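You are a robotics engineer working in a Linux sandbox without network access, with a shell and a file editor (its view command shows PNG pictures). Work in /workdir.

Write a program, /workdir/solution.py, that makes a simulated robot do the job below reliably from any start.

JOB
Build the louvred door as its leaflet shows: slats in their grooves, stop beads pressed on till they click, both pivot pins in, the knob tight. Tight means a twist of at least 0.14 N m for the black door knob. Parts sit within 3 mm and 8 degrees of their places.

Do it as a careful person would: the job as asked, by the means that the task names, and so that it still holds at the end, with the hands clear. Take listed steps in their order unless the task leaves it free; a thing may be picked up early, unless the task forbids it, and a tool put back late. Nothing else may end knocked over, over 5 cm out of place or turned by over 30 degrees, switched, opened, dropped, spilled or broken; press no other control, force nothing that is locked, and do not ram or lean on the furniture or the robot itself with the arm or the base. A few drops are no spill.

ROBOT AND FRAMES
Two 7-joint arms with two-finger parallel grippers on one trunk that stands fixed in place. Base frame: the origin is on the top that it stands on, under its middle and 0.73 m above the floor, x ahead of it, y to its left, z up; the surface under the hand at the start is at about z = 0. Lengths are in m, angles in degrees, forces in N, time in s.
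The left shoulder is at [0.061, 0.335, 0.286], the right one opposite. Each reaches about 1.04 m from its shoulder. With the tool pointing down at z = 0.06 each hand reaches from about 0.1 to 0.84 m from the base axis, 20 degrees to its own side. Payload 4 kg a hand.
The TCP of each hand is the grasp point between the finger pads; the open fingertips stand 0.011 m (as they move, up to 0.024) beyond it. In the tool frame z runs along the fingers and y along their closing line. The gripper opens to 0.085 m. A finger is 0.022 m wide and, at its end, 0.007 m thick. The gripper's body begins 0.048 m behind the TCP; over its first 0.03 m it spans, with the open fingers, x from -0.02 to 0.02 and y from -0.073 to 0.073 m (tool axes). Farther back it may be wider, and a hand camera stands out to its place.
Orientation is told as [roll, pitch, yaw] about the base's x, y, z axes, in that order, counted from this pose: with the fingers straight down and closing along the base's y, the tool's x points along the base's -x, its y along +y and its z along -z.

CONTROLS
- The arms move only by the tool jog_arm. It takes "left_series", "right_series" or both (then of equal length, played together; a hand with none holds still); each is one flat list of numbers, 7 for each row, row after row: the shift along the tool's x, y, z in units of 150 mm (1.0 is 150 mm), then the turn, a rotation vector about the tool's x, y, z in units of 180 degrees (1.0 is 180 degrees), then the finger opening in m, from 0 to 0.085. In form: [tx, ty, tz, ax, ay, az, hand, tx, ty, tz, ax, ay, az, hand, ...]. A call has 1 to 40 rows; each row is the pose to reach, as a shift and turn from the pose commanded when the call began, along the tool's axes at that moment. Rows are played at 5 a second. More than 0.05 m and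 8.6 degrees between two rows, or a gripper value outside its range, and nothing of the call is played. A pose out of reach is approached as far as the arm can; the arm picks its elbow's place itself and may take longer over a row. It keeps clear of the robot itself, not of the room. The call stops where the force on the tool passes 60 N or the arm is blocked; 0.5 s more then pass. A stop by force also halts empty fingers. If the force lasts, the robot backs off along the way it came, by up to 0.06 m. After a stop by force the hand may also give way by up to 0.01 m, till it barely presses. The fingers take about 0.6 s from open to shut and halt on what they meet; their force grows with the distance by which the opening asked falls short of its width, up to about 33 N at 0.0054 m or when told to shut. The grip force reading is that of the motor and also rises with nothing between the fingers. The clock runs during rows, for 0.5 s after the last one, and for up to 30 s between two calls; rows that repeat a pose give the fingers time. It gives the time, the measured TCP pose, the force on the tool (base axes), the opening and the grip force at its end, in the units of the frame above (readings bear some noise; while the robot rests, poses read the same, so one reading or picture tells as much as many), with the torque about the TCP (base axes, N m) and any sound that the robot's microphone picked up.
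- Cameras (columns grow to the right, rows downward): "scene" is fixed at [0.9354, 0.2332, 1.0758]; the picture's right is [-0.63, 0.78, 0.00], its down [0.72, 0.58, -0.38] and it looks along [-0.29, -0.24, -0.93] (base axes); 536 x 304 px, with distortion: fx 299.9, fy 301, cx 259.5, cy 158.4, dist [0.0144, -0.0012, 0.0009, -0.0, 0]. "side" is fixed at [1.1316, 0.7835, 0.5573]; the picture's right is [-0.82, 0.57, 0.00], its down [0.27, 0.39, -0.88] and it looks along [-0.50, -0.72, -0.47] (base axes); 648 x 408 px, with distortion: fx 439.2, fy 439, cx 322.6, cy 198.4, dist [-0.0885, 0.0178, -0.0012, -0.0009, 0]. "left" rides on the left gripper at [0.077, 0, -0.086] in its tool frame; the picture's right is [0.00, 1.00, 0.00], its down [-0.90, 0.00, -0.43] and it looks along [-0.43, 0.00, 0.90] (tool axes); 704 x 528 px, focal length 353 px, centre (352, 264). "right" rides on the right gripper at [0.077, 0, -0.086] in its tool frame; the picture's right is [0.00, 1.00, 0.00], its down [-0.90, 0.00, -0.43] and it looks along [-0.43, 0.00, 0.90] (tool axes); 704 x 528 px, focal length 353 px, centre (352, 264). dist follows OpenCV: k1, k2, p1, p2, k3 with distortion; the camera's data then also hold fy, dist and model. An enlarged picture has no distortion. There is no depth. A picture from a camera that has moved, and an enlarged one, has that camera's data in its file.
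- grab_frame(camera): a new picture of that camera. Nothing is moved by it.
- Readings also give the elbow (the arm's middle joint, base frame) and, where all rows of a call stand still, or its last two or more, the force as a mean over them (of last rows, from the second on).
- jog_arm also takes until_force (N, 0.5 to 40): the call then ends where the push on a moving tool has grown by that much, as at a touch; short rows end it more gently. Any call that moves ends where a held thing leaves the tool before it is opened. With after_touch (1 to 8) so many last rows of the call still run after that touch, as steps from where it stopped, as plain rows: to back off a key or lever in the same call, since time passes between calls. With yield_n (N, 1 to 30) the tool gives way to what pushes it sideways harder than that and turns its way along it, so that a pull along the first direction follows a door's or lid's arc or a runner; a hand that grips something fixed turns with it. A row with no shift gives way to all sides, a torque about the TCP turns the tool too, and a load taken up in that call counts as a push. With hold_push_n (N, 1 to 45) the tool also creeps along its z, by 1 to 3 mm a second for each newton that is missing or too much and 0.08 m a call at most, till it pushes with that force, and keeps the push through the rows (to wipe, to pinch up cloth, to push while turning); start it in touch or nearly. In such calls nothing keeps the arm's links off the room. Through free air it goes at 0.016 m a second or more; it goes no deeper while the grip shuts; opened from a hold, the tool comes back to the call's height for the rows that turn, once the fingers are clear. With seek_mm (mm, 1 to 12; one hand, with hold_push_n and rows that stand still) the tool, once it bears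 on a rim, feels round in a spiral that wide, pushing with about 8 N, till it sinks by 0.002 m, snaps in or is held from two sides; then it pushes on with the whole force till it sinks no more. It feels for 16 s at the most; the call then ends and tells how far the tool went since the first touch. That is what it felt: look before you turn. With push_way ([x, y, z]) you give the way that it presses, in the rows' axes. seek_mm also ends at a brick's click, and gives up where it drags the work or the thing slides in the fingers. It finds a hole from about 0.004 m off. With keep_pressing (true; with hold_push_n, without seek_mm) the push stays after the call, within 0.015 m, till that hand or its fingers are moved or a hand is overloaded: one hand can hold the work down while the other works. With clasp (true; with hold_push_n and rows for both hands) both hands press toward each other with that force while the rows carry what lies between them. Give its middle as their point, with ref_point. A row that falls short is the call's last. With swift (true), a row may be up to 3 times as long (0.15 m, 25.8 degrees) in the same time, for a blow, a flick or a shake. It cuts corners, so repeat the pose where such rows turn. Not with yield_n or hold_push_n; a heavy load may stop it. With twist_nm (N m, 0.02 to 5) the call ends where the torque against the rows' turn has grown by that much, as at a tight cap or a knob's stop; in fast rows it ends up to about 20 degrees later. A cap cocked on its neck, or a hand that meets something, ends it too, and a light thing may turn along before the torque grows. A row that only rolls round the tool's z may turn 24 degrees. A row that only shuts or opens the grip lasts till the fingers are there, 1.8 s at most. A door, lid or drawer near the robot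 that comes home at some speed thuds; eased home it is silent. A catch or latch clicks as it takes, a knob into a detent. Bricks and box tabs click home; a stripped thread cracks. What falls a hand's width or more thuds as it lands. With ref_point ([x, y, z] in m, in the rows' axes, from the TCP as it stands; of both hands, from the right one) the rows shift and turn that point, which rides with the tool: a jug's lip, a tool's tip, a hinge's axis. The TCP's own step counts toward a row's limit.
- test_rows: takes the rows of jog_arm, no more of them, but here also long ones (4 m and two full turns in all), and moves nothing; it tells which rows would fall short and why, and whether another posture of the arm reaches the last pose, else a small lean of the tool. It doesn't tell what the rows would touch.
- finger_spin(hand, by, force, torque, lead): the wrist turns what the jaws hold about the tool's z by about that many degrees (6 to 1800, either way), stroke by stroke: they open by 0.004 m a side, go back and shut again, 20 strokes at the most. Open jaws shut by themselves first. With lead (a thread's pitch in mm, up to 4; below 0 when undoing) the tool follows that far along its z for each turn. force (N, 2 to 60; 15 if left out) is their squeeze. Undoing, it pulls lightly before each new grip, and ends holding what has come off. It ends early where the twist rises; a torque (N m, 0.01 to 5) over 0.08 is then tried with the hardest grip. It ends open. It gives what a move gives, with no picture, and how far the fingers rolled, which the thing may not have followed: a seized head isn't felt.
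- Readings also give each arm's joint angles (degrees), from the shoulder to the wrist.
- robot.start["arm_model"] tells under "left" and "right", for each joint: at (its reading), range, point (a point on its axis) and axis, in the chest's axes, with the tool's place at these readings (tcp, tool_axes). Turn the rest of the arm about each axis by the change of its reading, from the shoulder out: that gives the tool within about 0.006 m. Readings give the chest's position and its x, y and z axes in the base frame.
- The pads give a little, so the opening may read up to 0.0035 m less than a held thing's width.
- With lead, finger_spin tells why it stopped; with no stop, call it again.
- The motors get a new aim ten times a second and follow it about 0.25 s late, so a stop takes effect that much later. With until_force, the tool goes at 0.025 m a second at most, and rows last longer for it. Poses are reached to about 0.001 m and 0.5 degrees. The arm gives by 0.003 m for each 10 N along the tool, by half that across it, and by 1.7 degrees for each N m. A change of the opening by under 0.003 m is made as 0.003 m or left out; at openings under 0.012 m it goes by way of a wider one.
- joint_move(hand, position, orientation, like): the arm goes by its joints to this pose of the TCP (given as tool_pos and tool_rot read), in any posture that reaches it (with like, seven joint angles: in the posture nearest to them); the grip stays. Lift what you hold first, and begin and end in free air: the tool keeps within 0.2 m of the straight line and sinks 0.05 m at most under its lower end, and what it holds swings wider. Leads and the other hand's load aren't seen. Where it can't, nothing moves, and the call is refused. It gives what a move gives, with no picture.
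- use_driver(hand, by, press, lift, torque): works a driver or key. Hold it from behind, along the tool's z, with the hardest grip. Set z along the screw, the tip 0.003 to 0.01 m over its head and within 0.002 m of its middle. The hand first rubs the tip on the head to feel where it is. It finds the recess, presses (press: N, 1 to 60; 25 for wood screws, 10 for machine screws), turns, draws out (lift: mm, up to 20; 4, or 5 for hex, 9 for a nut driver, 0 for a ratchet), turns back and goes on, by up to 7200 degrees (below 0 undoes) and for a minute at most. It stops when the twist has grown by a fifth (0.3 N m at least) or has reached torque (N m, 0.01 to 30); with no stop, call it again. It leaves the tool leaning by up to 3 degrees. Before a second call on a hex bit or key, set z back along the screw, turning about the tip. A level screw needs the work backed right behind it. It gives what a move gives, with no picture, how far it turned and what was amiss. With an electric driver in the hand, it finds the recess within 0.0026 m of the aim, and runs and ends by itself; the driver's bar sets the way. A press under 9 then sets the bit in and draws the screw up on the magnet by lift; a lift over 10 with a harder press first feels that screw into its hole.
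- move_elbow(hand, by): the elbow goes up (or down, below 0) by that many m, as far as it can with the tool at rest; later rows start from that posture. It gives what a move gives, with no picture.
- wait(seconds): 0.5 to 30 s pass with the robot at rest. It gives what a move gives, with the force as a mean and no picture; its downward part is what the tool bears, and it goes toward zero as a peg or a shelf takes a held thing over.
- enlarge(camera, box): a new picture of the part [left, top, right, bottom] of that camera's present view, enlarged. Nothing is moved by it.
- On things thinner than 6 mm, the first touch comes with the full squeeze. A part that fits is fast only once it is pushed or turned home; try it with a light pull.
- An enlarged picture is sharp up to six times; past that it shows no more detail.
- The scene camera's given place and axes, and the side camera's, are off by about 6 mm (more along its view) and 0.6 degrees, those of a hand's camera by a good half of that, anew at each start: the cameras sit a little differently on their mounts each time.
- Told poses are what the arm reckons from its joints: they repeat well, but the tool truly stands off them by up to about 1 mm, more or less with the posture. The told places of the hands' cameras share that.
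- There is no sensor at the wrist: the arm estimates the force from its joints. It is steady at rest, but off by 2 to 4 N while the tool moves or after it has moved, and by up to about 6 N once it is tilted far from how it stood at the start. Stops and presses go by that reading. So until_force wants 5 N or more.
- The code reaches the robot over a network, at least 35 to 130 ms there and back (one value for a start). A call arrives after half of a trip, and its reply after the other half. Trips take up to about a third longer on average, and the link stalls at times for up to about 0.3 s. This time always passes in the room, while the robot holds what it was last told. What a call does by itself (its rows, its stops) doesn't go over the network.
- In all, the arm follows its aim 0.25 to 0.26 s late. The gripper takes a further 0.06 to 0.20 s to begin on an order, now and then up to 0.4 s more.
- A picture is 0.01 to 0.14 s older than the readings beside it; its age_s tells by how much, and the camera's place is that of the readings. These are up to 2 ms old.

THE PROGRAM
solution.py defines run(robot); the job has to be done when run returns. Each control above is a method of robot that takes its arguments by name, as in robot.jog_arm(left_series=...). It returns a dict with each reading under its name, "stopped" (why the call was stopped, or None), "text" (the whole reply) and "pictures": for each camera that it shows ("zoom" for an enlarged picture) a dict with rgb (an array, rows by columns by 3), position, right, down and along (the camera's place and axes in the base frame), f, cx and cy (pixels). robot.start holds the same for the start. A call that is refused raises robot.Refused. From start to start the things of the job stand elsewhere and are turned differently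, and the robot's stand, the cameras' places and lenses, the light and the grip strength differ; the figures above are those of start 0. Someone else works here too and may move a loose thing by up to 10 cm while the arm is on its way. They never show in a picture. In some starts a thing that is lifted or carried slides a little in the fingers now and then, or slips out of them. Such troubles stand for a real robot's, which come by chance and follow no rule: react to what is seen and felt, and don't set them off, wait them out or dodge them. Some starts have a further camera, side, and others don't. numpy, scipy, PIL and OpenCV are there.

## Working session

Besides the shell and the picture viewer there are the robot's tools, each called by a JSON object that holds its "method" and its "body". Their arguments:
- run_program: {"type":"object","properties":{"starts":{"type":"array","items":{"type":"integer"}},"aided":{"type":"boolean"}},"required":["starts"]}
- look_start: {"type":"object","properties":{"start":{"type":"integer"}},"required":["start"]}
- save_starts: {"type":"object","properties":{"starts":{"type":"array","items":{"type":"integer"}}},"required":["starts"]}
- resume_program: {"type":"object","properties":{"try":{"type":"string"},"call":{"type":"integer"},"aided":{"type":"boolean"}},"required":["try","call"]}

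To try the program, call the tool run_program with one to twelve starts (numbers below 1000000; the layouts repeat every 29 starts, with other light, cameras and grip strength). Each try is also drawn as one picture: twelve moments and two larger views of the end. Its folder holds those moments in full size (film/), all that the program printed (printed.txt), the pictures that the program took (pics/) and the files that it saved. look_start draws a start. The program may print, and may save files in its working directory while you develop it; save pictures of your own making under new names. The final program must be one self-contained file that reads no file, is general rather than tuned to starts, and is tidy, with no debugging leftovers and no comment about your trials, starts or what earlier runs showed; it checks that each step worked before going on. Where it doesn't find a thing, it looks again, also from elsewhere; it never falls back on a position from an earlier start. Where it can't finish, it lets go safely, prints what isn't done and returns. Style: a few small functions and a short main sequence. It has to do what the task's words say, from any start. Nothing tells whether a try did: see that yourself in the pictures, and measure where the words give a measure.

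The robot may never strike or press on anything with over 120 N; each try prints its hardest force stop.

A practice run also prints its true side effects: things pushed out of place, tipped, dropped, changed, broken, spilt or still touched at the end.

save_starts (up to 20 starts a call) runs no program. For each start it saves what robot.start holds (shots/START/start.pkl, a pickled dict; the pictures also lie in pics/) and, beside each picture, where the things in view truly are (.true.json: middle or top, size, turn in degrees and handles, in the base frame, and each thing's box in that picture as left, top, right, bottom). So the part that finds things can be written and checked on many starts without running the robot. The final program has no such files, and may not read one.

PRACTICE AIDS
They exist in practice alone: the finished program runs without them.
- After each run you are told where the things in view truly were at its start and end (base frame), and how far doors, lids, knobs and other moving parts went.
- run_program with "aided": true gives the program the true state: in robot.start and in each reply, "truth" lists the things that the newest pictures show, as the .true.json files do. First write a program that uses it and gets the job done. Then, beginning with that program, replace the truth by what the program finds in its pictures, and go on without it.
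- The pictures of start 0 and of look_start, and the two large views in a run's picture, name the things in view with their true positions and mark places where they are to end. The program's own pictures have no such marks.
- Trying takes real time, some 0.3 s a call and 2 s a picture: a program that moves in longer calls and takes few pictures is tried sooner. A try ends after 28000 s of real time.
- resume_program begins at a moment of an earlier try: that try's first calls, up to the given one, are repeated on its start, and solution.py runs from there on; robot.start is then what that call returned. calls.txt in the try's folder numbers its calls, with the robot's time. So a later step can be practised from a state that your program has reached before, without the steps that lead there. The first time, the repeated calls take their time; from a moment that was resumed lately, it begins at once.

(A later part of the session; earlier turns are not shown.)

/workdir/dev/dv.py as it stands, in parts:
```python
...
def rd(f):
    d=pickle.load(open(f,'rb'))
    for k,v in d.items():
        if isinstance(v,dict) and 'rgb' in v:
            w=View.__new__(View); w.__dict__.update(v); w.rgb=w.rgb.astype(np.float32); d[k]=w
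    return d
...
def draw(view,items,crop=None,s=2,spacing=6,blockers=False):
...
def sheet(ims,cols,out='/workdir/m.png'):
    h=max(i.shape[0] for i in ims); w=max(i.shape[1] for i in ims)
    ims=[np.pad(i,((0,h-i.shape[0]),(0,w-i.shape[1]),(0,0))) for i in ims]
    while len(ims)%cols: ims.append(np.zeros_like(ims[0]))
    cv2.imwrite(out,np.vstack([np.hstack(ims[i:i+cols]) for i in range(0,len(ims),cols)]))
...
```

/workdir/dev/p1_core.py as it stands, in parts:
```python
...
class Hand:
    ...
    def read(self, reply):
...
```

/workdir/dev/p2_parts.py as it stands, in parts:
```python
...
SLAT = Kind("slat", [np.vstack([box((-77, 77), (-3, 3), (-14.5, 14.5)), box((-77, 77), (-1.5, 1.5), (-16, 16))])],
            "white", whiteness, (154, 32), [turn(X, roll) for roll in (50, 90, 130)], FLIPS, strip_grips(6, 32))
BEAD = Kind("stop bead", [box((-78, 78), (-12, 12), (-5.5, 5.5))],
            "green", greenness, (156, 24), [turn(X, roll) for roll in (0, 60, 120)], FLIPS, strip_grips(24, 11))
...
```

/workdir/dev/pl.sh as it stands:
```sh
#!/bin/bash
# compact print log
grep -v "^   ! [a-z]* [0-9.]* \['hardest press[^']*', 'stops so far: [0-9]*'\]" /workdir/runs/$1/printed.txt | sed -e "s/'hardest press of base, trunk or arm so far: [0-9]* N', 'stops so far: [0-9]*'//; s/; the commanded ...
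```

{"method": "run_program", "body": {"starts": [5,9,4,21]}}

```text
start 5: the program ran to its end; ended at 589 s after 347 calls; force stops 0; side effects: none; picture: runs/017_start5/film.png
truly, at the start (base frame, m): white louvre slat middle [0.555, -0.296, 0.028], turned 180.0 degrees; white louvre slat middle [0.555, -0.326, 0.028], turned 180.0 degrees; white louvre slat middle [0.555, -0.356, 0.028], turned 180.0 degrees; white louvre slat middle [0.555, -0.386, 0.028], turned 180.0 degrees; white louvre slat middle [0.555, -0.416, 0.028], turned 180.0 degrees; white louvre slat middle [0.555, -0.446, 0.028], turned 180.0 degrees; white louvre slat middle [0.555, 0.216, 0.028], turned 180.0 degrees; white louvre slat middle [0.555, 0.246, 0.028], turned 180.0 degrees; white louvre slat middle [0.555, 0.276, 0.028], turned 180.0 degrees; white louvre slat middle [0.555, 0.306, 0.028], turned 180.0 degrees; white louvre slat middle [0.555, 0.336, 0.028], turned 180.0 degrees; white louvre slat middle [0.555, 0.366, 0.028], turned 180.0 degrees; pivot pin middle [0.691, -0.374, 0.029], turned 0.0 degrees; pivot pin middle [0.691, 0.294, 0.029], turned 180.0 degrees; green stop bead middle [0.765, -0.36, 0.025], turned 90.0 degrees; green stop bead middle [0.765, -0.165, 0.025], turned 90.0 degrees
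truly, at the end (base frame, m): white louvre slat middle [0.584, -0.197, 0.043], turned 90.0 degrees; white louvre slat middle [0.585, -0.173, 0.043], turned 90.0 degrees; white louvre slat middle [0.585, -0.149, 0.043], turned 90.0 degrees; white louvre slat middle [0.585, -0.125, 0.043], turned 90.0 degrees; white louvre slat middle [0.584, -0.101, 0.043], turned 90.0 degrees; white louvre slat middle [0.584, -0.077, 0.043], turned 90.0 degrees; white louvre slat middle [0.585, -0.005, 0.043], turned 90.0 degrees; white louvre slat middle [0.585, 0.019, 0.043], turned 90.0 degrees; white louvre slat middle [0.585, 0.043, 0.043], turned 90.0 degrees; white louvre slat middle [0.586, 0.067, 0.043], turned 90.0 degrees; white louvre slat middle [0.585, 0.091, 0.043], turned 90.0 degrees; white louvre slat middle [0.585, 0.115, 0.043], turned 90.0 degrees; pivot pin middle [0.691, -0.374, 0.029], turned 0.0 degrees; pivot pin middle [0.691, 0.294, 0.029], turned 180.0 degrees; green stop bead middle [0.667, -0.137, 0.066], turned 90.0 degrees; green stop bead middle [0.501, -0.137, 0.066], turned 90.0 degrees
.4, 80.4, -23.5, 75.5, 34.6] False
KEEP beads 413.0
== fit_next ['left', 'pivot pin', '', ''] 413.0
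pick pivot pin [-0.3  -0.4   0.31 -0.12 -0.04] 0.94
grip 17.6 [-0.06  0.19  0.22 -0.06  0.    0.02]
door [-0.64  0.99 -3.27 -0.02  0.   -0.06] 0.7
   ! left 426.4 ["stopped in row 8 (left hand): the force on the tool changed by as much as was asked; the commanded pose now lies on the row's line, as far along as the tool got"] [-0.4 -0.5 -0.1] [-0.8, 60.9, -32.0, 60.8, 30.6, 65.6, 60.0]
in [-21.25   0.01   0.86   0.26  -0.08   0.34] [-0.4 -0.5 -0.1]
a pivot pin met the rim of its hole; trying again
park right [10.8, 33.3, 44.4, 80.6, -23.4, 75.4, 34.8] False
park left [-16.8, 28.3, -17.2, 82.2, 8.4, 70.8, -1.1] False
== fit_next ['left', 'pivot pin', '', ''] 447.0
door [-0.17 -3.2  -0.19 -0.    0.01 -0.07] 0.64
search pivot pin 100 300 [105.71 336.5   29.51 -12.99  10.77 -89.87] 0.87
a pivot pin is lost or cannot be gripped; trying again
park left [-18.3, 28.7, -20.0, 81.9, 10.1, 71.5, -2.9] False
park right [10.9, 33.1, 44.4, 80.9, -23.4, 75.2, 34.3] False
== fit_next ['left', 'pivot pin', '', ''] 475.5
door [-0.13 -1.07  0.24  0.01  0.    0.01] 0.81
search pivot pin 100 300 [105.34 336.74  29.27  20.81 -24.14 -87.67] 0.93
a pivot pin is lost or cannot be gripped; trying again
park left [-20.1, 29.0, -22.2, 82.2, 11.0, 70.8, -2.9] False
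park right [10.7, 33.5, 44.3, 80.3, -23.3, 75.9, 34.1] False
== fit_next ['left', 'pivot pin', '', ''] 504.6
door [-0.01 -0.85  0.69  0.   -0.   -0.06] 0.84
search pivot pin 100 300 [105.52 336.61  29.51  32.98 -35.77 -84.36] 0.93
a pivot pin is lost or cannot be gripped; trying again
park left [-21.7, 29.7, -25.0, 81.6, 12.4, 71.6, -4.1] False
park right [10.8, 33.1, 44.1, 80.9, -23.2, 75.1, 34.6] False
== fit_next ['left', 'pivot pin', '', ''] 534.1
door [-0.24 -1.24  0.07  0.    0.   -0.05] 0.71
search pivot pin 100 300 [105.58 336.62  29.59  18.86 -21.91 -87.98] 0.93
a pivot pin is lost or cannot be gripped; trying again
park left [-23.3, 30.0, -28.1, 81.8, 14.4, 71.8, -5.7] False
park right [10.4, 33.2, 43.9, 80.6, -23.4, 75.5, 34.5] False
== fit_next ['left', 'pivot pin', '', ''] 562.3
door [ 0.02 -3.07 -0.05 -0.01  0.01  0.04] 0.65
search pivot pin 100 300 [105.57 336.36  29.54  -1.1   -3.44 -90.01] 0.93
Not finished: a pivot pin is lost or cannot be gripped. Not fitted: {'knob': 1, 'pivot pin': 2}
park left [-24.8, 30.3, -30.5, 82.3, 15.6, 71.4, -7.1] False
park right [10.9, 33.2, 44.1, 80.7, -23.0, 75.3, 34.1] False

start 9: the program ran to its end; ended at 470 s after 270 calls; force stops 0; side effects: none; picture: runs/017_start9/film.png
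truly, at the start (base frame, m): white louvre slat middle [0.455, -0.346, 0.028], turned -180.0 degrees; white louvre slat middle [0.455, -0.376, 0.028], turned -180.0 degrees; white louvre slat middle [0.455, -0.406, 0.028], turned -180.0 degrees; white louvre slat middle [0.455, -0.436, 0.028], turned -180.0 degrees; white louvre slat middle [0.455, -0.466, 0.028], turned -180.0 degrees; white louvre slat middle [0.455, -0.496, 0.028], turned -180.0 degrees; white louvre slat middle [0.455, 0.166, 0.028], turned -180.0 degrees; white louvre slat middle [0.455, 0.196, 0.028], turned -180.0 degrees; white louvre slat middle [0.455, 0.226, 0.028], turned -180.0 degrees; white louvre slat middle [0.455, 0.256, 0.028], turned -180.0 degrees; white louvre slat middle [0.455, 0.286, 0.028], turned -180.0 degrees; white louvre slat middle [0.455, 0.316, 0.028], turned -180.0 degrees; pivot pin middle [0.591, -0.424, 0.029], turned 0.0 degrees; pivot pin middle [0.591, 0.244, 0.029], turned 180.0 degrees; green stop bead middle [0.665, -0.41, 0.025], turned 90.0 degrees; green stop bead middle [0.665, -0.215, 0.025], turned 90.0 degrees
truly, at the end (base frame, m): white louvre slat middle [0.485, -0.247, 0.043], turned 90.0 degrees; white louvre slat middle [0.484, -0.223, 0.043], turned 90.0 degrees; white louvre slat middle [0.484, -0.199, 0.043], turned 90.0 degrees; white louvre slat middle [0.484, -0.175, 0.043], turned 90.0 degrees; white louvre slat middle [0.456, -0.466, 0.028], turned -177.0 degrees; white louvre slat middle [0.456, -0.496, 0.028], turned -177.0 degrees; white louvre slat middle [0.484, -0.055, 0.043], turned 90.0 degrees; white louvre slat middle [0.484, -0.031, 0.043], turned 90.0 degrees; white louvre slat middle [0.485, -0.007, 0.043], turned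 90.0 degrees; white louvre slat middle [0.485, 0.017, 0.043], turned 90.0 degrees; white louvre slat middle [0.484, 0.041, 0.043], turned 90.0 degrees; white louvre slat middle [0.483, 0.065, 0.043], turned 90.0 degrees; pivot pin middle [0.591, -0.424, 0.029], turned 0.0 degrees; pivot pin middle [0.591, 0.244, 0.029], turned 180.0 degrees; green stop bead middle [0.665, -0.41, 0.025], turned 90.0 degrees; green stop bead middle [0.665, -0.215, 0.025], turned 90.0 degrees
 0.34 -0.03 -0.08 -0.01] [ 2.7 -0.1  1.8]
ends [-0.25 -0.25]
home [-1.02 -0.86 -0.87 -0.04  0.12  0.01] 0.86
== fit_next ['right', 'slat', '', ''] 282.2
pick slat [-0.22  0.16  0.26  0.01 -0.66] 1.0
grip 6.1 [ 0.14  0.67  0.09 -0.11 -0.39 -0.21]
ends [ 1.25 -3.75]
a slat slid in the fingers; trying again
park left [28.4, 15.6, 36.4, 103.2, -10.2, 64.4, 11.4] False
park right [4.0, 21.9, 41.1, 96.4, -15.5, 67.5, 40.7] False
== fit_next ['right', 'slat', '', ''] 310.9
door [-0.84 -0.9   0.44  0.02 -0.01 -0.02] 0.93
search slat 0 230 [ -1.35 144.25  15.64  81.8    7.47   2.33] 0.95
pick slat [-0.13 -0.01  0.63 -0.03  0.34] 1.0
grip 6.1 [-0.57 -0.42 -0.26  0.09 -0.1  -0.13]
ends [ 0.5  -2.75]
a slat slid in the fingers; trying again
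park left [28.3, 15.6, 36.3, 103.2, -10.2, 64.4, 11.4] False
   ! right 354.4 ["stopped in row 7 (right hand): the force on the tool changed by as much as was asked; the commanded pose now lies on the row's line, as far along as the tool got"] [ 2.8 -0.1  0.9] [-17.8, 31.0, 20.5, 132.6, -90.2, 22.2, 120.4]
park right [17.6, 28.7, 64.4, 96.5, -26.9, 72.2, 52.4] False
== fit_next ['right', 'slat', '', ''] 359.8
door [-0.83 -0.8   0.38  0.02 -0.   -0.01] 0.93
search slat 0 230 [  0.56 124.93  14.25  48.41   5.35   3.44] 0.94
a slat is lost or cannot be gripped; trying again
park left [28.3, 15.6, 36.3, 103.2, -10.2, 64.4, 11.3] False
park right [18.1, 29.5, 66.2, 96.2, -28.1, 73.1, 54.2] False
== fit_next ['right', 'slat', '', ''] 387.1
door [-0.78 -1.01  0.38  0.01 -0.02 -0.01] 0.92
search slat 0 230 [  0.36 150.85  16.06  51.16  -6.82  -4.63] 0.99
a slat is lost or cannot be gripped; trying again
park left [28.1, 16.0, 36.2, 102.7, -10.3, 65.0, 11.4] False
park right [19.1, 30.3, 68.2, 96.6, -29.3, 73.5, 55.0] False
== fit_next ['right', 'slat', '', ''] 414.7
door [-0.99 -0.81  0.21  0.03 -0.02 -0.01] 0.92
search slat 0 230 [ -1.52 161.11  11.58  61.66  -2.15  -1.32] 0.93
a slat is lost or cannot be gripped; trying again
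park left [28.2, 15.6, 36.2, 103.2, -10.2, 64.4, 11.3] False
park right [20.3, 31.3, 70.6, 96.5, -30.4, 74.3, 56.3] False
== fit_next ['right', 'slat', '', ''] 442.8
door [-0.87 -0.73  0.43  0.01  0.01 -0.02] 0.89
search slat 0 230 [ -1.16 127.02  12.83  47.38  -6.33  -4.16] 0.94
Not finished: a slat is lost or cannot be gripped. Not fitted: {'knob': 1, 'stop bead': 4, 'pivot pin': 2, 'slat': 2}
park left [28.2, 15.6, 36.1, 103.2, -10.1, 64.4, 11.3] False
park right [20.9, 32.3, 72.9, 97.0, -32.3, 75.0, 58.1] False

start 4: the program ran to its end; ended at 581 s after 343 calls; force stops 0; side effects: none; picture: runs/017_start4/film.png
truly, at the start (base frame, m): white louvre slat middle [0.505, -0.146, 0.028], turned 180.0 degrees; white louvre slat middle [0.505, -0.176, 0.028], turned 180.0 degrees; white louvre slat middle [0.505, -0.206, 0.028], turned 180.0 degrees; white louvre slat middle [0.505, -0.236, 0.028], turned 180.0 degrees; white louvre slat middle [0.505, -0.266, 0.028], turned 180.0 degrees; white louvre slat middle [0.505, -0.296, 0.028], turned 180.0 degrees; white louvre slat middle [0.505, 0.366, 0.028], turned 180.0 degrees; white louvre slat middle [0.505, 0.396, 0.028], turned 180.0 degrees; white louvre slat middle [0.505, 0.426, 0.028], turned 180.0 degrees; white louvre slat middle [0.505, 0.456, 0.028], turned 180.0 degrees; white louvre slat middle [0.505, 0.486, 0.028], turned 180.0 degrees; white louvre slat middle [0.505, 0.516, 0.028], turned 180.0 degrees; pivot pin middle [0.641, -0.224, 0.029], turned 0.0 degrees; pivot pin middle [0.641, 0.444, 0.029], turned 180.0 degrees; green stop bead middle [0.715, -0.21, 0.025], turned 90.0 degrees; green stop bead middle [0.715, -0.015, 0.025], turned 90.0 degrees
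truly, at the end (base frame, m): white louvre slat middle [0.537, -0.054, 0.043], turned 91.0 degrees; white louvre slat middle [0.537, -0.03, 0.043], turned 91.0 degrees; white louvre slat middle [0.536, -0.006, 0.043], turned 91.0 degrees; white louvre slat middle [0.536, 0.018, 0.043], turned 91.0 degrees; white louvre slat middle [0.536, 0.042, 0.043], turned 91.0 degrees; white louvre slat middle [0.536, 0.066, 0.043], turned 91.0 degrees; white louvre slat middle [0.534, 0.138, 0.043], turned 91.0 degrees; white louvre slat middle [0.535, 0.162, 0.043], turned 91.0 degrees; white louvre slat middle [0.534, 0.186, 0.043], turned 91.0 degrees; white louvre slat middle [0.535, 0.21, 0.043], turned 91.0 degrees; white louvre slat middle [0.534, 0.234, 0.043], turned 91.0 degrees; white louvre slat middle [0.534, 0.258, 0.043], turned 91.0 degrees; pivot pin middle [0.628, -0.104, 0.043], turned -12.0 degrees; pivot pin middle [0.623, 0.31, 0.043], turned -168.0 degrees; green stop bead middle [0.619, 0.007, 0.066], turned 91.0 degrees; green stop bead middle [0.453, 0.005, 0.066], turned 91.0 degrees
  0.05  0.14] [-4.2 -3.4  7.4] 
pressed [ 0.8  -0.51 -2.33  0.24 -0.25  0.15] [-8.  -5.7 26.9] heard: snap
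lies [ 1.1   0.4   0.57 -0.09 -0.26  0.04] 1.0 True 
== fit_next ['right', 'stop bead', '', ''] 405.2
pegs [ 1.26  0.86 -0.97  0.   -0.    0.06] 0.7
pick stop bead [-0.4   0.8   0.93  0.04  1.32] 0.98
grip 24.0 [-0.57  0.17 -0.58  0.08 -0.1   0.11]
held [-0.05 -0.64 -1.13 -1.04  0.11 -0.02] 0.99 24.0
light [ 0.12 -0.25  1.96  0.08  0.11  0.06] [-4.4 -1.8  7.4] 
pressed [ 0.46 -0.5  -0.94 -0.32  0.01  0.16] [-11.4  -6.8  26.4] heard: snap
lies [ 0.62  1.    0.72  0.13 -0.66  0.03] 0.97 True 
park right [4.9, 20.5, 3.2, 92.7, -1.0, 66.9, -1.4] False
KEEP beads 437.5
== fit_next ['left', 'pivot pin', '', ''] 437.5
pick pivot pin [-0.53  0.12  0.37 -0.14 -0.02] 0.87
grip 17.7 [ 0.17 -0.18 -0.84  0.12 -0.1  -0.1 ]
door [-0.86  0.22 -0.28 -0.   -0.    0.01] 0.85
in [-9.43 -0.11  0.35 -0.02 -0.1   0.35] [-0.6  0.4  0.1]
door [0.41 0.32 0.05 0.   0.   0.11] 0.79
pin [-10.4    0.07  -0.15  -0.    -0.8   -0.07] 0.65
park left [-17.8, 26.2, 10.7, 84.4, -5.1, 70.2, 29.1] False
== fit_next ['right', 'pivot pin', '', ''] 462.2
pick pivot pin [-0.71  1.03  0.52  0.06  0.15] 0.71
grip 17.7 [ 0.63 -0.34 -0.48 -0.05  0.2   0.14]
door [-0.49  0.81 -0.7   0.   -0.   -0.04] 0.99
in [-10.26  -0.33   0.53   0.36  -0.1    0.21] [-0.9 -0.9  2.3]
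door [-0.73  1.08  0.05 -0.    0.    0.14] 0.95
pin [-12.14  -0.5   -0.11   0.     0.31   0.27] 0.52
park right [5.9, 20.6, 5.1, 93.0, -2.0, 66.6, -0.2] False
== press_pins ['left', 'right'] 487.9
pushed [array([-30.09,  -0.04,  -6.28]), array([-39.01,  -1.49,  -6.4 ])] [-0.5 20.4  1.1]
door [-0.37  1.28  0.04  0.    0.    0.16] 0.74
pin [-0.39 -0.27 -0.83  0.   -1.72 -0.23] 0.8
door [-0.84  1.37  0.05 -0.   -0.    0.17] 1.0
pin [-6.27  0.08 -0.02  0.   -0.31  0.46] 0.61
pushed [array([-13.16,   2.34,  -6.26]), array([-30.67,  -0.39,  -6.5 ])] [ 0.1 35.7  1.8]
the left hand fell short of its goal; trying again
park left [-17.2, 25.9, 11.6, 85.0, -5.4, 69.4, 29.4] False
park right [6.9, 20.5, 6.5, 93.2, -2.5, 66.7, 0.5] False
== press_pins ['left', 'right'] 543.5
pushed [array([-22.23,   0.73,  -5.68]), array([-37.52,  -1.7 ,  -6.  ])] [ 0.  20.3  1.7]
door [-2.2   3.11 -0.03 -0.   -0.    0.07] 0.35
pin [-10.72   0.92  -0.05   0.    -0.04   0.03] 0.11
Not finished: a pivot pin is not in its hole. Not fitted: {'knob': 1}
park left [-17.0, 26.0, 11.9, 85.0, -5.6, 69.6, 29.9] False
park right [8.2, 20.4, 8.0, 93.3, -2.9, 66.6, 0.4] False

start 21: the program ran to its end; ended at 1148 s after 516 calls; force stops 0; side effects: none; picture: runs/017_start21/film.png
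truly, at the start (base frame, m): white louvre slat middle [0.555, -0.296, 0.028], turned 179.0 degrees; white louvre slat middle [0.555, -0.326, 0.028], turned 179.0 degrees; white louvre slat middle [0.555, -0.356, 0.028], turned 179.0 degrees; white louvre slat middle [0.555, -0.386, 0.028], turned 179.0 degrees; white louvre slat middle [0.555, -0.416, 0.028], turned 179.0 degrees; white louvre slat middle [0.555, -0.446, 0.028], turned 179.0 degrees; white louvre slat middle [0.555, 0.216, 0.028], turned 179.0 degrees; white louvre slat middle [0.555, 0.246, 0.028], turned 179.0 degrees; white louvre slat middle [0.555, 0.276, 0.028], turned 179.0 degrees; white louvre slat middle [0.555, 0.306, 0.028], turned 179.0 degrees; white louvre slat middle [0.555, 0.336, 0.028], turned 179.0 degrees; white louvre slat middle [0.555, 0.366, 0.028], turned 179.0 degrees; pivot pin middle [0.691, -0.374, 0.029], turned 0.0 degrees; pivot pin middle [0.691, 0.294, 0.029], turned 180.0 degrees; green stop bead middle [0.765, -0.36, 0.025], turned 90.0 degrees; green stop bead middle [0.765, -0.165, 0.025], turned 90.0 degrees
truly, at the end (base frame, m): white louvre slat middle [0.585, -0.197, 0.043], turned 90.0 degrees; white louvre slat middle [0.585, -0.173, 0.043], turned 90.0 degrees; white louvre slat middle [0.585, -0.149, 0.043], turned 90.0 degrees; white louvre slat middle [0.585, -0.125, 0.043], turned 90.0 degrees; white louvre slat middle [0.585, -0.101, 0.043], turned 90.0 degrees; white louvre slat middle [0.585, -0.077, 0.043], turned 90.0 degrees; white louvre slat middle [0.586, -0.005, 0.043], turned 90.0 degrees; white louvre slat middle [0.586, 0.019, 0.043], turned 90.0 degrees; white louvre slat middle [0.586, 0.043, 0.043], turned 90.0 degrees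; white louvre slat middle [0.587, 0.067, 0.043], turned 90.0 degrees; white louvre slat middle [0.586, 0.091, 0.043], turned 90.0 degrees; white louvre slat middle [0.587, 0.115, 0.043], turned 90.0 degrees; pivot pin middle [0.676, -0.249, 0.043], turned -12.0 degrees; pivot pin middle [0.676, 0.166, 0.043], turned -168.0 degrees; green stop bead middle [0.669, -0.137, 0.066], turned 90.0 degrees; green stop bead middle [0.503, -0.137, 0.066], turned -90.0 degrees
e
== fit_next ['right', 'pivot pin', '', ''] 769.2
pick pivot pin [-0.71  0.41  0.43 -0.15  0.02] 0.75
grip 17.6 [-0.07 -0.68  0.53 -0.02 -0.1   0.3 ]
door [ 0.2   0.51 -0.33  0.   -0.01 -0.42] 0.91
in [-9.41 -0.08  0.27  0.03 -0.2  -0.23] [ 2.5 -0.9 -0.1]
door [ 0.28  0.26  0.03 -0.    0.   -0.39] 0.93
pin [-10.52  -0.11  -0.26   0.    -0.75   0.29] 0.53
park right [19.4, 39.6, 63.9, 81.0, -35.5, 81.0, 44.3] False
== press_pins ['left', 'right'] 793.5
pushed [array([-29.19,   1.24,  -6.2 ]), array([-30.57,  -0.5 ,  -6.8 ])] [-0.9 19.5  2.4]
door [ 0.55 -1.26  0.03  0.   -0.   -0.36] 1.0
pin [-0.25 -0.64 -0.73  0.   -1.89  0.24] 0.72
door [-0.39 -1.01  0.02  0.    0.   -0.32] 0.76
pin [-0.46 -0.23 -0.97  0.   -1.67  0.33] 0.58
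park left [-1.6, 26.9, 6.7, 83.0, -2.9, 70.1, 8.4] False
park right [18.7, 39.1, 62.5, 80.8, -34.6, 80.7, 43.8] False
KEEP pins 830.3
== fit_knob [''] 830.3
door [ 0.29 -1.22  0.34 -0.   -0.   -0.41] 0.91
search knob 170 80 [ 36.81 136.8   37.75 -60.41  62.17  73.36] 0.06
park left [-6.1, 27.0, 0.0, 82.9, -0.1, 69.9, 6.0] False
door [-0.   -1.27  0.79 -0.02  0.01 -0.4 ] 0.91
search knob 170 80 [ 85.69  31.38   5.19 -87.43  22.76 120.25] 0.03
park right [22.8, 43.9, 73.7, 81.2, -41.8, 85.0, 49.1] False
door [ 0.34 -3.98 -1.28 -0.01  0.   -0.32] 0.65
search knob 170 300 [-30.84 329.93  27.04  -0.23   2.17 -11.3 ] 0.88
park left [-9.9, 27.2, -6.0, 82.7, 2.9, 70.1, 3.6] False
pick knob [ 0.23 -0.11 -0.4   0.05  0.18] 0.96
grip 31.5 [0.11 0.31 0.05 0.12 0.1  0.05]
held [-0.91 -0.37 -1.04  0.05  0.64  0.  ] 0.85 31.5
door [-0.03 -1.2   0.07  0.02 -0.   -0.42] 0.99
on [-0.28 -0.05  3.95 -0.14  0.4   0.13] [-2.2 -1.   3.6]
knob [-0.3  -1.09  4.06 -0.22  0.66  0.  ] 0.66
door [ 0.61 -1.18  0.02  0.02 -0.   -0.16] 0.97
['time: 1005.8', 'hardest press of base, trunk or arm so far: 61 N', 'stops so far: 2', 'fingers rolled: 720.0', 'strokes: 5'] [ 0.46  0.26 -2.42]
['time: 1066.3', 'hardest press of base, trunk or arm so far: 61 N', 'stops so far: 2', 'fingers rolled: 720.0', 'strokes: 5'] [ 0.12  0.41 -4.32]
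['time: 1135.0', 'hardest press of base, trunk or arm so far: 61 N', 'stops so far: 2', 'fingers rolled: 682.0', 'strokes: 6', 'stopped: the twist at the wrist rose to the torque asked for'] [ 0.07  0.22 -6.52]
knob [ 0.08 -0.89 -1.39 -0.59  0.38  0.  ] 0.67
door [ 0.84 -1.02  0.32  0.02 -0.   -0.11] 0.96
The door is built.
park left [-2.3, 26.7, 5.5, 83.1, -2.5, 70.3, 8.1] False
park right [22.2, 43.7, 72.6, 80.9, -41.2, 84.8, 48.7] False
```

```bash
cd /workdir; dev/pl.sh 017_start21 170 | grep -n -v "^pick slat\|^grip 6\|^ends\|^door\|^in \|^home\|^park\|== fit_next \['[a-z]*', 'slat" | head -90
```

```text
1:left mount [ 4.26  0.12  1.21 -0.51 -0.13 -0.18] door [585.18 -40.27  -0.     0.    -0.     0.04] 0.93
3:right mount [-0.2  -1.37  6.96 -0.07 -0.08 -0.07] door [585.62 -40.59   0.    -0.     0.    -0.05] 0.95
5:KEEP calibrated 63.0
104:KEEP slats 277.9
105:== clear_knob_away [''] 277.9
107:search knob 170 80 [135.34 137.6   28.15  -0.95  -5.62  -0.07] 0.68
109:pick knob [-0.24  0.25 -0.46  0.74 -0.32] 0.64
110:grip 31.5 [ 0.87 -0.51 -1.6   0.32  0.1  -0.36]
112:== fit_next ['left', 'stop bead', '', ''] 329.8
113:pegs [ 0.16 -1.08 -0.8   0.   -0.   -0.12] 0.85
114:pick stop bead [0.25 0.06 0.05 0.04 1.11] 1.0
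115:grip 24.8 [-0.44 -0.55 -0.06 -0.01 -0.13 -0.2 ]
116:held [ 0.19 -0.2  -0.26 -0.96  0.12  0.19] 0.99 24.8
117:light [ 0.5   0.41  1.78 -0.15  0.12  0.04] [-0.8  2.5  7. ] 
118:pressed [ 0.2   0.21  0.68 -0.15  0.12  0.04] [-7.8  7.1 27.2] heard: snap
119:lies [ 0.23 -0.96  0.13  0.21 -0.1  -0.02] 1.0 True 
120:== fit_next ['left', 'stop bead', '', ''] 355.7
121:pegs [ 0.48 -1.17 -0.83  0.   -0.   -0.01] 0.76
122:pick stop bead [ 0.21 -0.14  0.48 -0.04  2.16] 0.99
123:grip 24.4 [ 0.3  -0.53  0.06  0.14 -0.07  0.41]
124:held [-0.14  0.11 -0.33 -1.88 -0.09 -0.12] 1.0 24.4
125:light [ 0.03  0.29  2.08 -0.12 -0.09  0.15] [-3.4  0.4  7.2] 
126:pressed [ 0.03  0.15  0.88 -0.22 -0.09  0.15] [-11.7   4.7  27.9] heard: snap
127:lies [ 0.63 -1.18  0.26  0.63 -0.21 -0.03] 1.0 True 
129:== fit_next ['right', 'stop bead', '', ''] 385.6
130:pegs [-0.11  1.18 -0.89  0.   -0.    0.03] 0.84
131:pick stop bead [-0.02  0.41  0.64 -0.05 -0.74] 1.0
132:grip 24.4 [-0.44  0.79  0.01 -0.26 -0.2  -0.02]
133:held [-0.52  1.19  8.46 -0.43 -6.7   1.28] 0.58 24.4
134:a stop bead slid in the fingers; trying again
137:== fit_next ['right', 'stop bead', '', ''] 420.7
139:search stop bead 130 180 [ 180.15 -125.68   23.84   -0.35    0.54  -90.24] 0.93
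140:pegs [-0.29  1.17 -0.9   0.   -0.    0.11] 0.82
141:pick stop bead [-0.32  0.24  0.77  0.03  0.11] 1.0
142:grip 23.9 [-0.39  0.64 -0.3   0.04 -0.02  0.11]
143:held [-7.73  0.79 17.16 -2.32 -0.16 -0.3 ] 0.96 23.9
144:the right hand fell short of its goal; trying again
147:== fit_next ['right', 'stop bead', '', ''] 486.8
149:search stop bead 130 180 [ 181.47 -127.32   24.4     0.41   -0.25  -89.68] 0.92
150:pegs [ 0.07  1.34 -0.83  0.    0.   -0.02] 0.85
151:pick stop bead [-0.44  0.6   0.02 -0.05 -0.52] 1.0
152:grip 23.9 [ 0.27  0.09  0.01 -0.22  0.1   0.15]
153:   ! right 526.4 ['the right upper arm leant on something, up to 63 N', 'stopped in row 15 (right hand): the arm was blocked (upper arm on something outside)] [ 1.2 -1.3 
154:the right hand was stopped: stopped in row 15 (right hand): the arm was blocked (upper arm on something outside)
155:   ! left 527.6 ['the right upper arm leant on something, up to 32 N'] [0.5 0.2 0.1] [-17.5, 28.5, -18.2, 82.2, 9.1, 70.7, -1.6]
156:   ! left 528.8 ['the right upper arm leant on something, up to 27 N'] [0.5 0.2 0.1] [-17.5, 28.5, -18.2, 82.2, 9.1, 70.7, -1.6]
158:   ! right 530.0 ['the right upper arm leant on something, up to 60 N', 'stopped in row 3 (right hand): the arm was blocked (upper arm on something outside)] [ 1.  -0.2 -
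159:   ! right 531.8 ['the right upper arm leant on something, up to 39 N'] [ 2.8 -1.9 -0.6] [24.9, 80.5, 130.7, 30.6, -123.5, 109.8, -1.1]
160:== fit_next ['right', 'stop bead', '', ''] 531.8
161:   ! right 533.0 ['the right upper arm leant on something, up to 37 N'] [ 0.3 -0.9  0.6] [25.0, 80.4, 131.2, 29.5, -122.9, 109.7, -0.2]
162:   ! right 536.7 ['the right upper arm leant on something, up to 34 N'] [ 0.3 -1.2 -0.2] [26.3, 70.2, 95.4, 35.0, -82.4, 109.3, -79.3]
164:search stop bead 130 180 [ 75.14 144.77  37.98  15.07   3.6  -92.72] 0.55
166:search stop bead 0 100 [ 218.46 -232.85   24.29   -3.56   -0.15   -2.57] 0.76
167:pegs [-0.    1.51 -0.85  0.    0.   -0.04] 0.85
168:pick stop bead [-3.35  0.43 -2.44  0.03 -0.11] 0.8
169:grip 11.1 [ 0.06  0.82 -0.49 -0.   -0.09 -0.21]
170:held [ 2.68  3.14 -4.37 -3.57  2.98  0.43] 0.53 10.7
171:a stop bead slid in the fingers; trying again
173:   ! right 601.0 ["stopped in row 7 (right hand): the force on the tool changed by as much as was asked] [ 1.7 -2.1 -0.1] [15.8, 75.0, 43.7, 27.6, -54.3, 85.4, 94.5]
175:== fit_next ['right', 'stop bead', '', ''] 610.0
177:search stop bead 130 180 [ 181.33 -126.77   31.6    69.15  -68.58  -68.93] 0.76
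178:pegs [ 0.19  1.28 -1.09  0.   -0.   -0.03] 0.85
179:pick stop bead [ 0.21  0.18 -0.31 -0.01  0.45] 1.0
180:grip 10.7 [-0.38 -0.76  0.16  0.2  -0.04  0.05]
181:taken 23.9 [-0.9 -2.8  0.2]
182:regrip [ 0.51 -0.16  0.97  0.16  0.4  -0.1 ] 0.76
183:pick stop bead [-0.07  0.23 -0.22 -0.09 -0.41] 0.51
184:grip 23.9 [ 0.22  0.3  -0.25 -0.05  0.   -0.09]
186:held [-0.38  0.42  7.47 -0.18 -5.49  0.62] 0.61 23.9
187:light [0.65 0.38 8.74 0.29 0.31 0.18] [-3.1 -1.6  8.7] 
188:   ! right 709.5 ['the right tool went since the first touch: [0.0002, 0.0007, -0.0016]', 'stopped in row 3 (right hand): it sank and bears again, or is held from two sid
189:pressed [0.96 0.37 7.18 0.69 1.1  0.23] [ 1.2 -2.5  2.7] heard: snap
190:lies [ 0.9   0.91 -0.52 -1.08 -0.26 -0.23] 0.87 True 
191:== fit_next ['right', 'stop bead', '', ''] 713.3
192:pegs [-0.13  0.95 -0.67  0.    0.   -0.31] 0.85
193:pick stop bead [-0.72 -1.66  0.47 -0.54  0.15] 1.0
194:grip 23.9 [-0.55 -0.09  0.17 -0.15 -0.4   0.01]
195:held [-1.17  0.08 -0.63 -0.19  0.28 -0.12] 0.95 23.9
196:light [-0.41 -0.28  1.82 -0.14  0.08  0.25] [0.5 0.  7.5] 
197:pressed [-0.06 -0.32  0.71 -0.24 -0.32  0.15] [-9.7 -1.9 27.9] heard: snap
198:lies [-0.57  0.98  0.   -0.92 -0.35 -0.17] 0.94 True 
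200:KEEP beads 744.5
201:== fit_next ['left', 'pivot pin', '', ''] 744.5
202:pick pivot pin [-0.01 -0.22  0.07 -0.2   0.07] 0.87
203:grip 17.6 [ 0.32  0.03 -0.12 -0.07  0.3   0.24]
207:pin [-10.87  -0.28  -0.66  -0.    -0.86   0.61] 0.72
209:== fit_next ['right', 'pivot pin', '', ''] 769.2
210:pick pivot pin [-0.71  0.41  0.43 -0.15  0.02] 0.75
211:grip 17.6 [-0.07 -0.68  0.53 -0.02 -0.1   0.3 ]
215:pin [-10.52  -0.11  -0.26   0.    -0.75   0.29] 0.53
```

View /workdir/runs/017_start21/film.png

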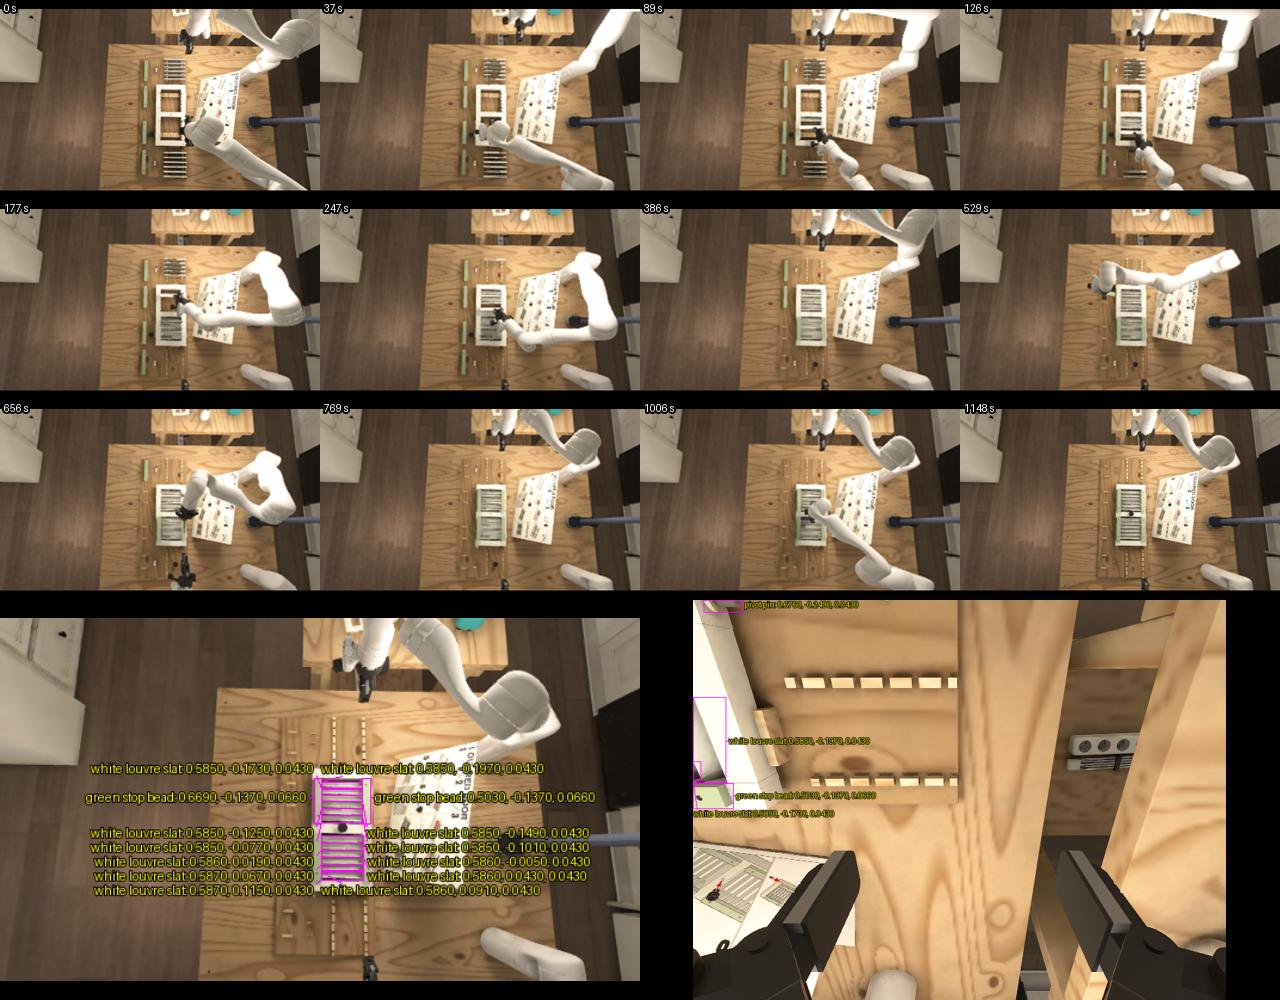

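```bash
cd /workdir; cat > dev/t9.py <<'EOF'
exec(open('/workdir/dev/dv.py').read())
ims=[]
fs=sorted(glob.glob('/workdir/runs/017_start21/bead_*'),key=lambda f:int(f.split('_')[-1][:-4]))
print(fs)
for f in [fs[0],fs[2],fs[3],fs[5]]:
    d=rd(f); ims.append(draw(d['view'],[(BEAD.shape,d['pose']@d['held'])],s=1,blockers=True))
fs=sorted(glob.glob('/workdir/runs/017_start9/ready_*'),key=lambda f:int(f.split('_')[-1][:-4]))
for f in fs[-3:-1]:
    d=rd(f); ims.append(draw(d['view'],[(SLAT.shape,d['pose']@d['held'])],s=1,spacing=12))
sheet(ims,2)
EOF
python dev/t9.py; grep -h "park right" runs/017_start21/printed.txt | head -8
```

```text
['/workdir/runs/017_start21/bead_344.pkl', '/workdir/runs/017_start21/bead_368.pkl', '/workdir/runs/017_start21/bead_400.pkl', '/workdir/runs/017_start21/bead_460.pkl', '/workdir/runs/017_start21/bead_589.pkl', '/workdir/runs/017_start21/bead_697.pkl', '/workdir/runs/017_start21/bead_727.pkl']
park right [-11.9, 29.0, 5.4, 79.6, -2.7, 71.4, 17.8] False
park right [11.0, 34.0, 45.2, 80.1, -24.2, 76.1, 35.2] False
park right [6.7, 31.4, 36.3, 80.5, -18.7, 73.9, 30.9] False
park right [8.1, 32.1, 39.3, 80.6, -20.6, 74.6, 32.1] False
park right [21.0, 41.2, 68.0, 81.0, -38.0, 82.7, 46.2] False
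park right [20.2, 40.7, 66.5, 81.2, -37.4, 81.9, 46.0] False
park right [19.4, 39.6, 63.9, 81.0, -35.5, 81.0, 44.3] False
park right [18.7, 39.1, 62.5, 80.8, -34.6, 80.7, 43.8] FalseTraceback (most recent call last):
  File "/workdir/dev/t9.py", line 6, in <module>
    d=rd(f); ims.append(draw(d['view'],[(BEAD.shape,d['pose']@d['held'])],s=1,blockers=True))
                        ~~~~^^^^^^^^^^^^^^^^^^^^^^^^^^^^^^^^^^^^^^^^^^^^^^^^^^^^^^^^^^^^^^^^
  File "<string>", line 23, in draw
  File "<string>", line 145, in hull
TypeError: 'NoneType' object is not subscriptable
```

View /workdir/m.png

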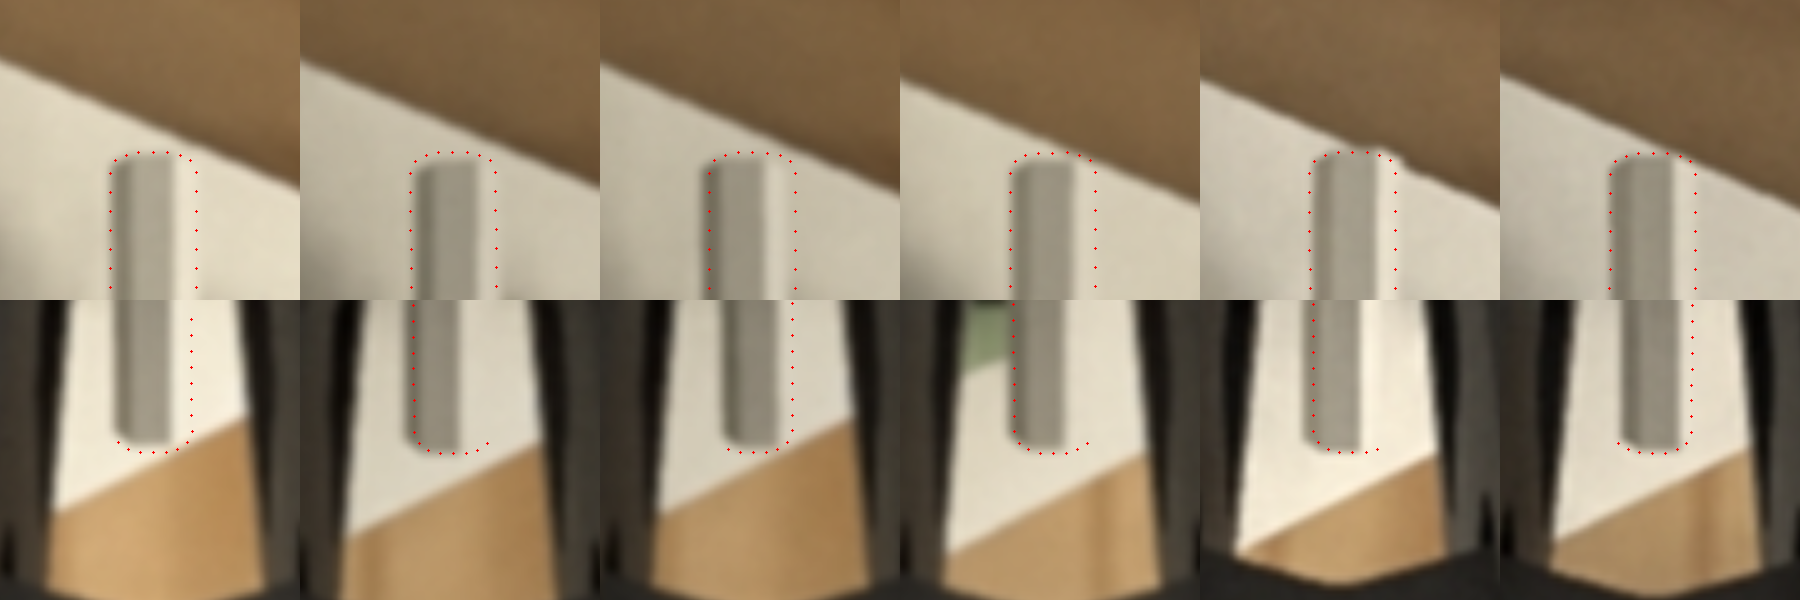

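```bash
cd /workdir; sed -i 's/,blockers=True//' dev/t9.py; python dev/t9.py >/dev/null
```

```text
(no output)
```

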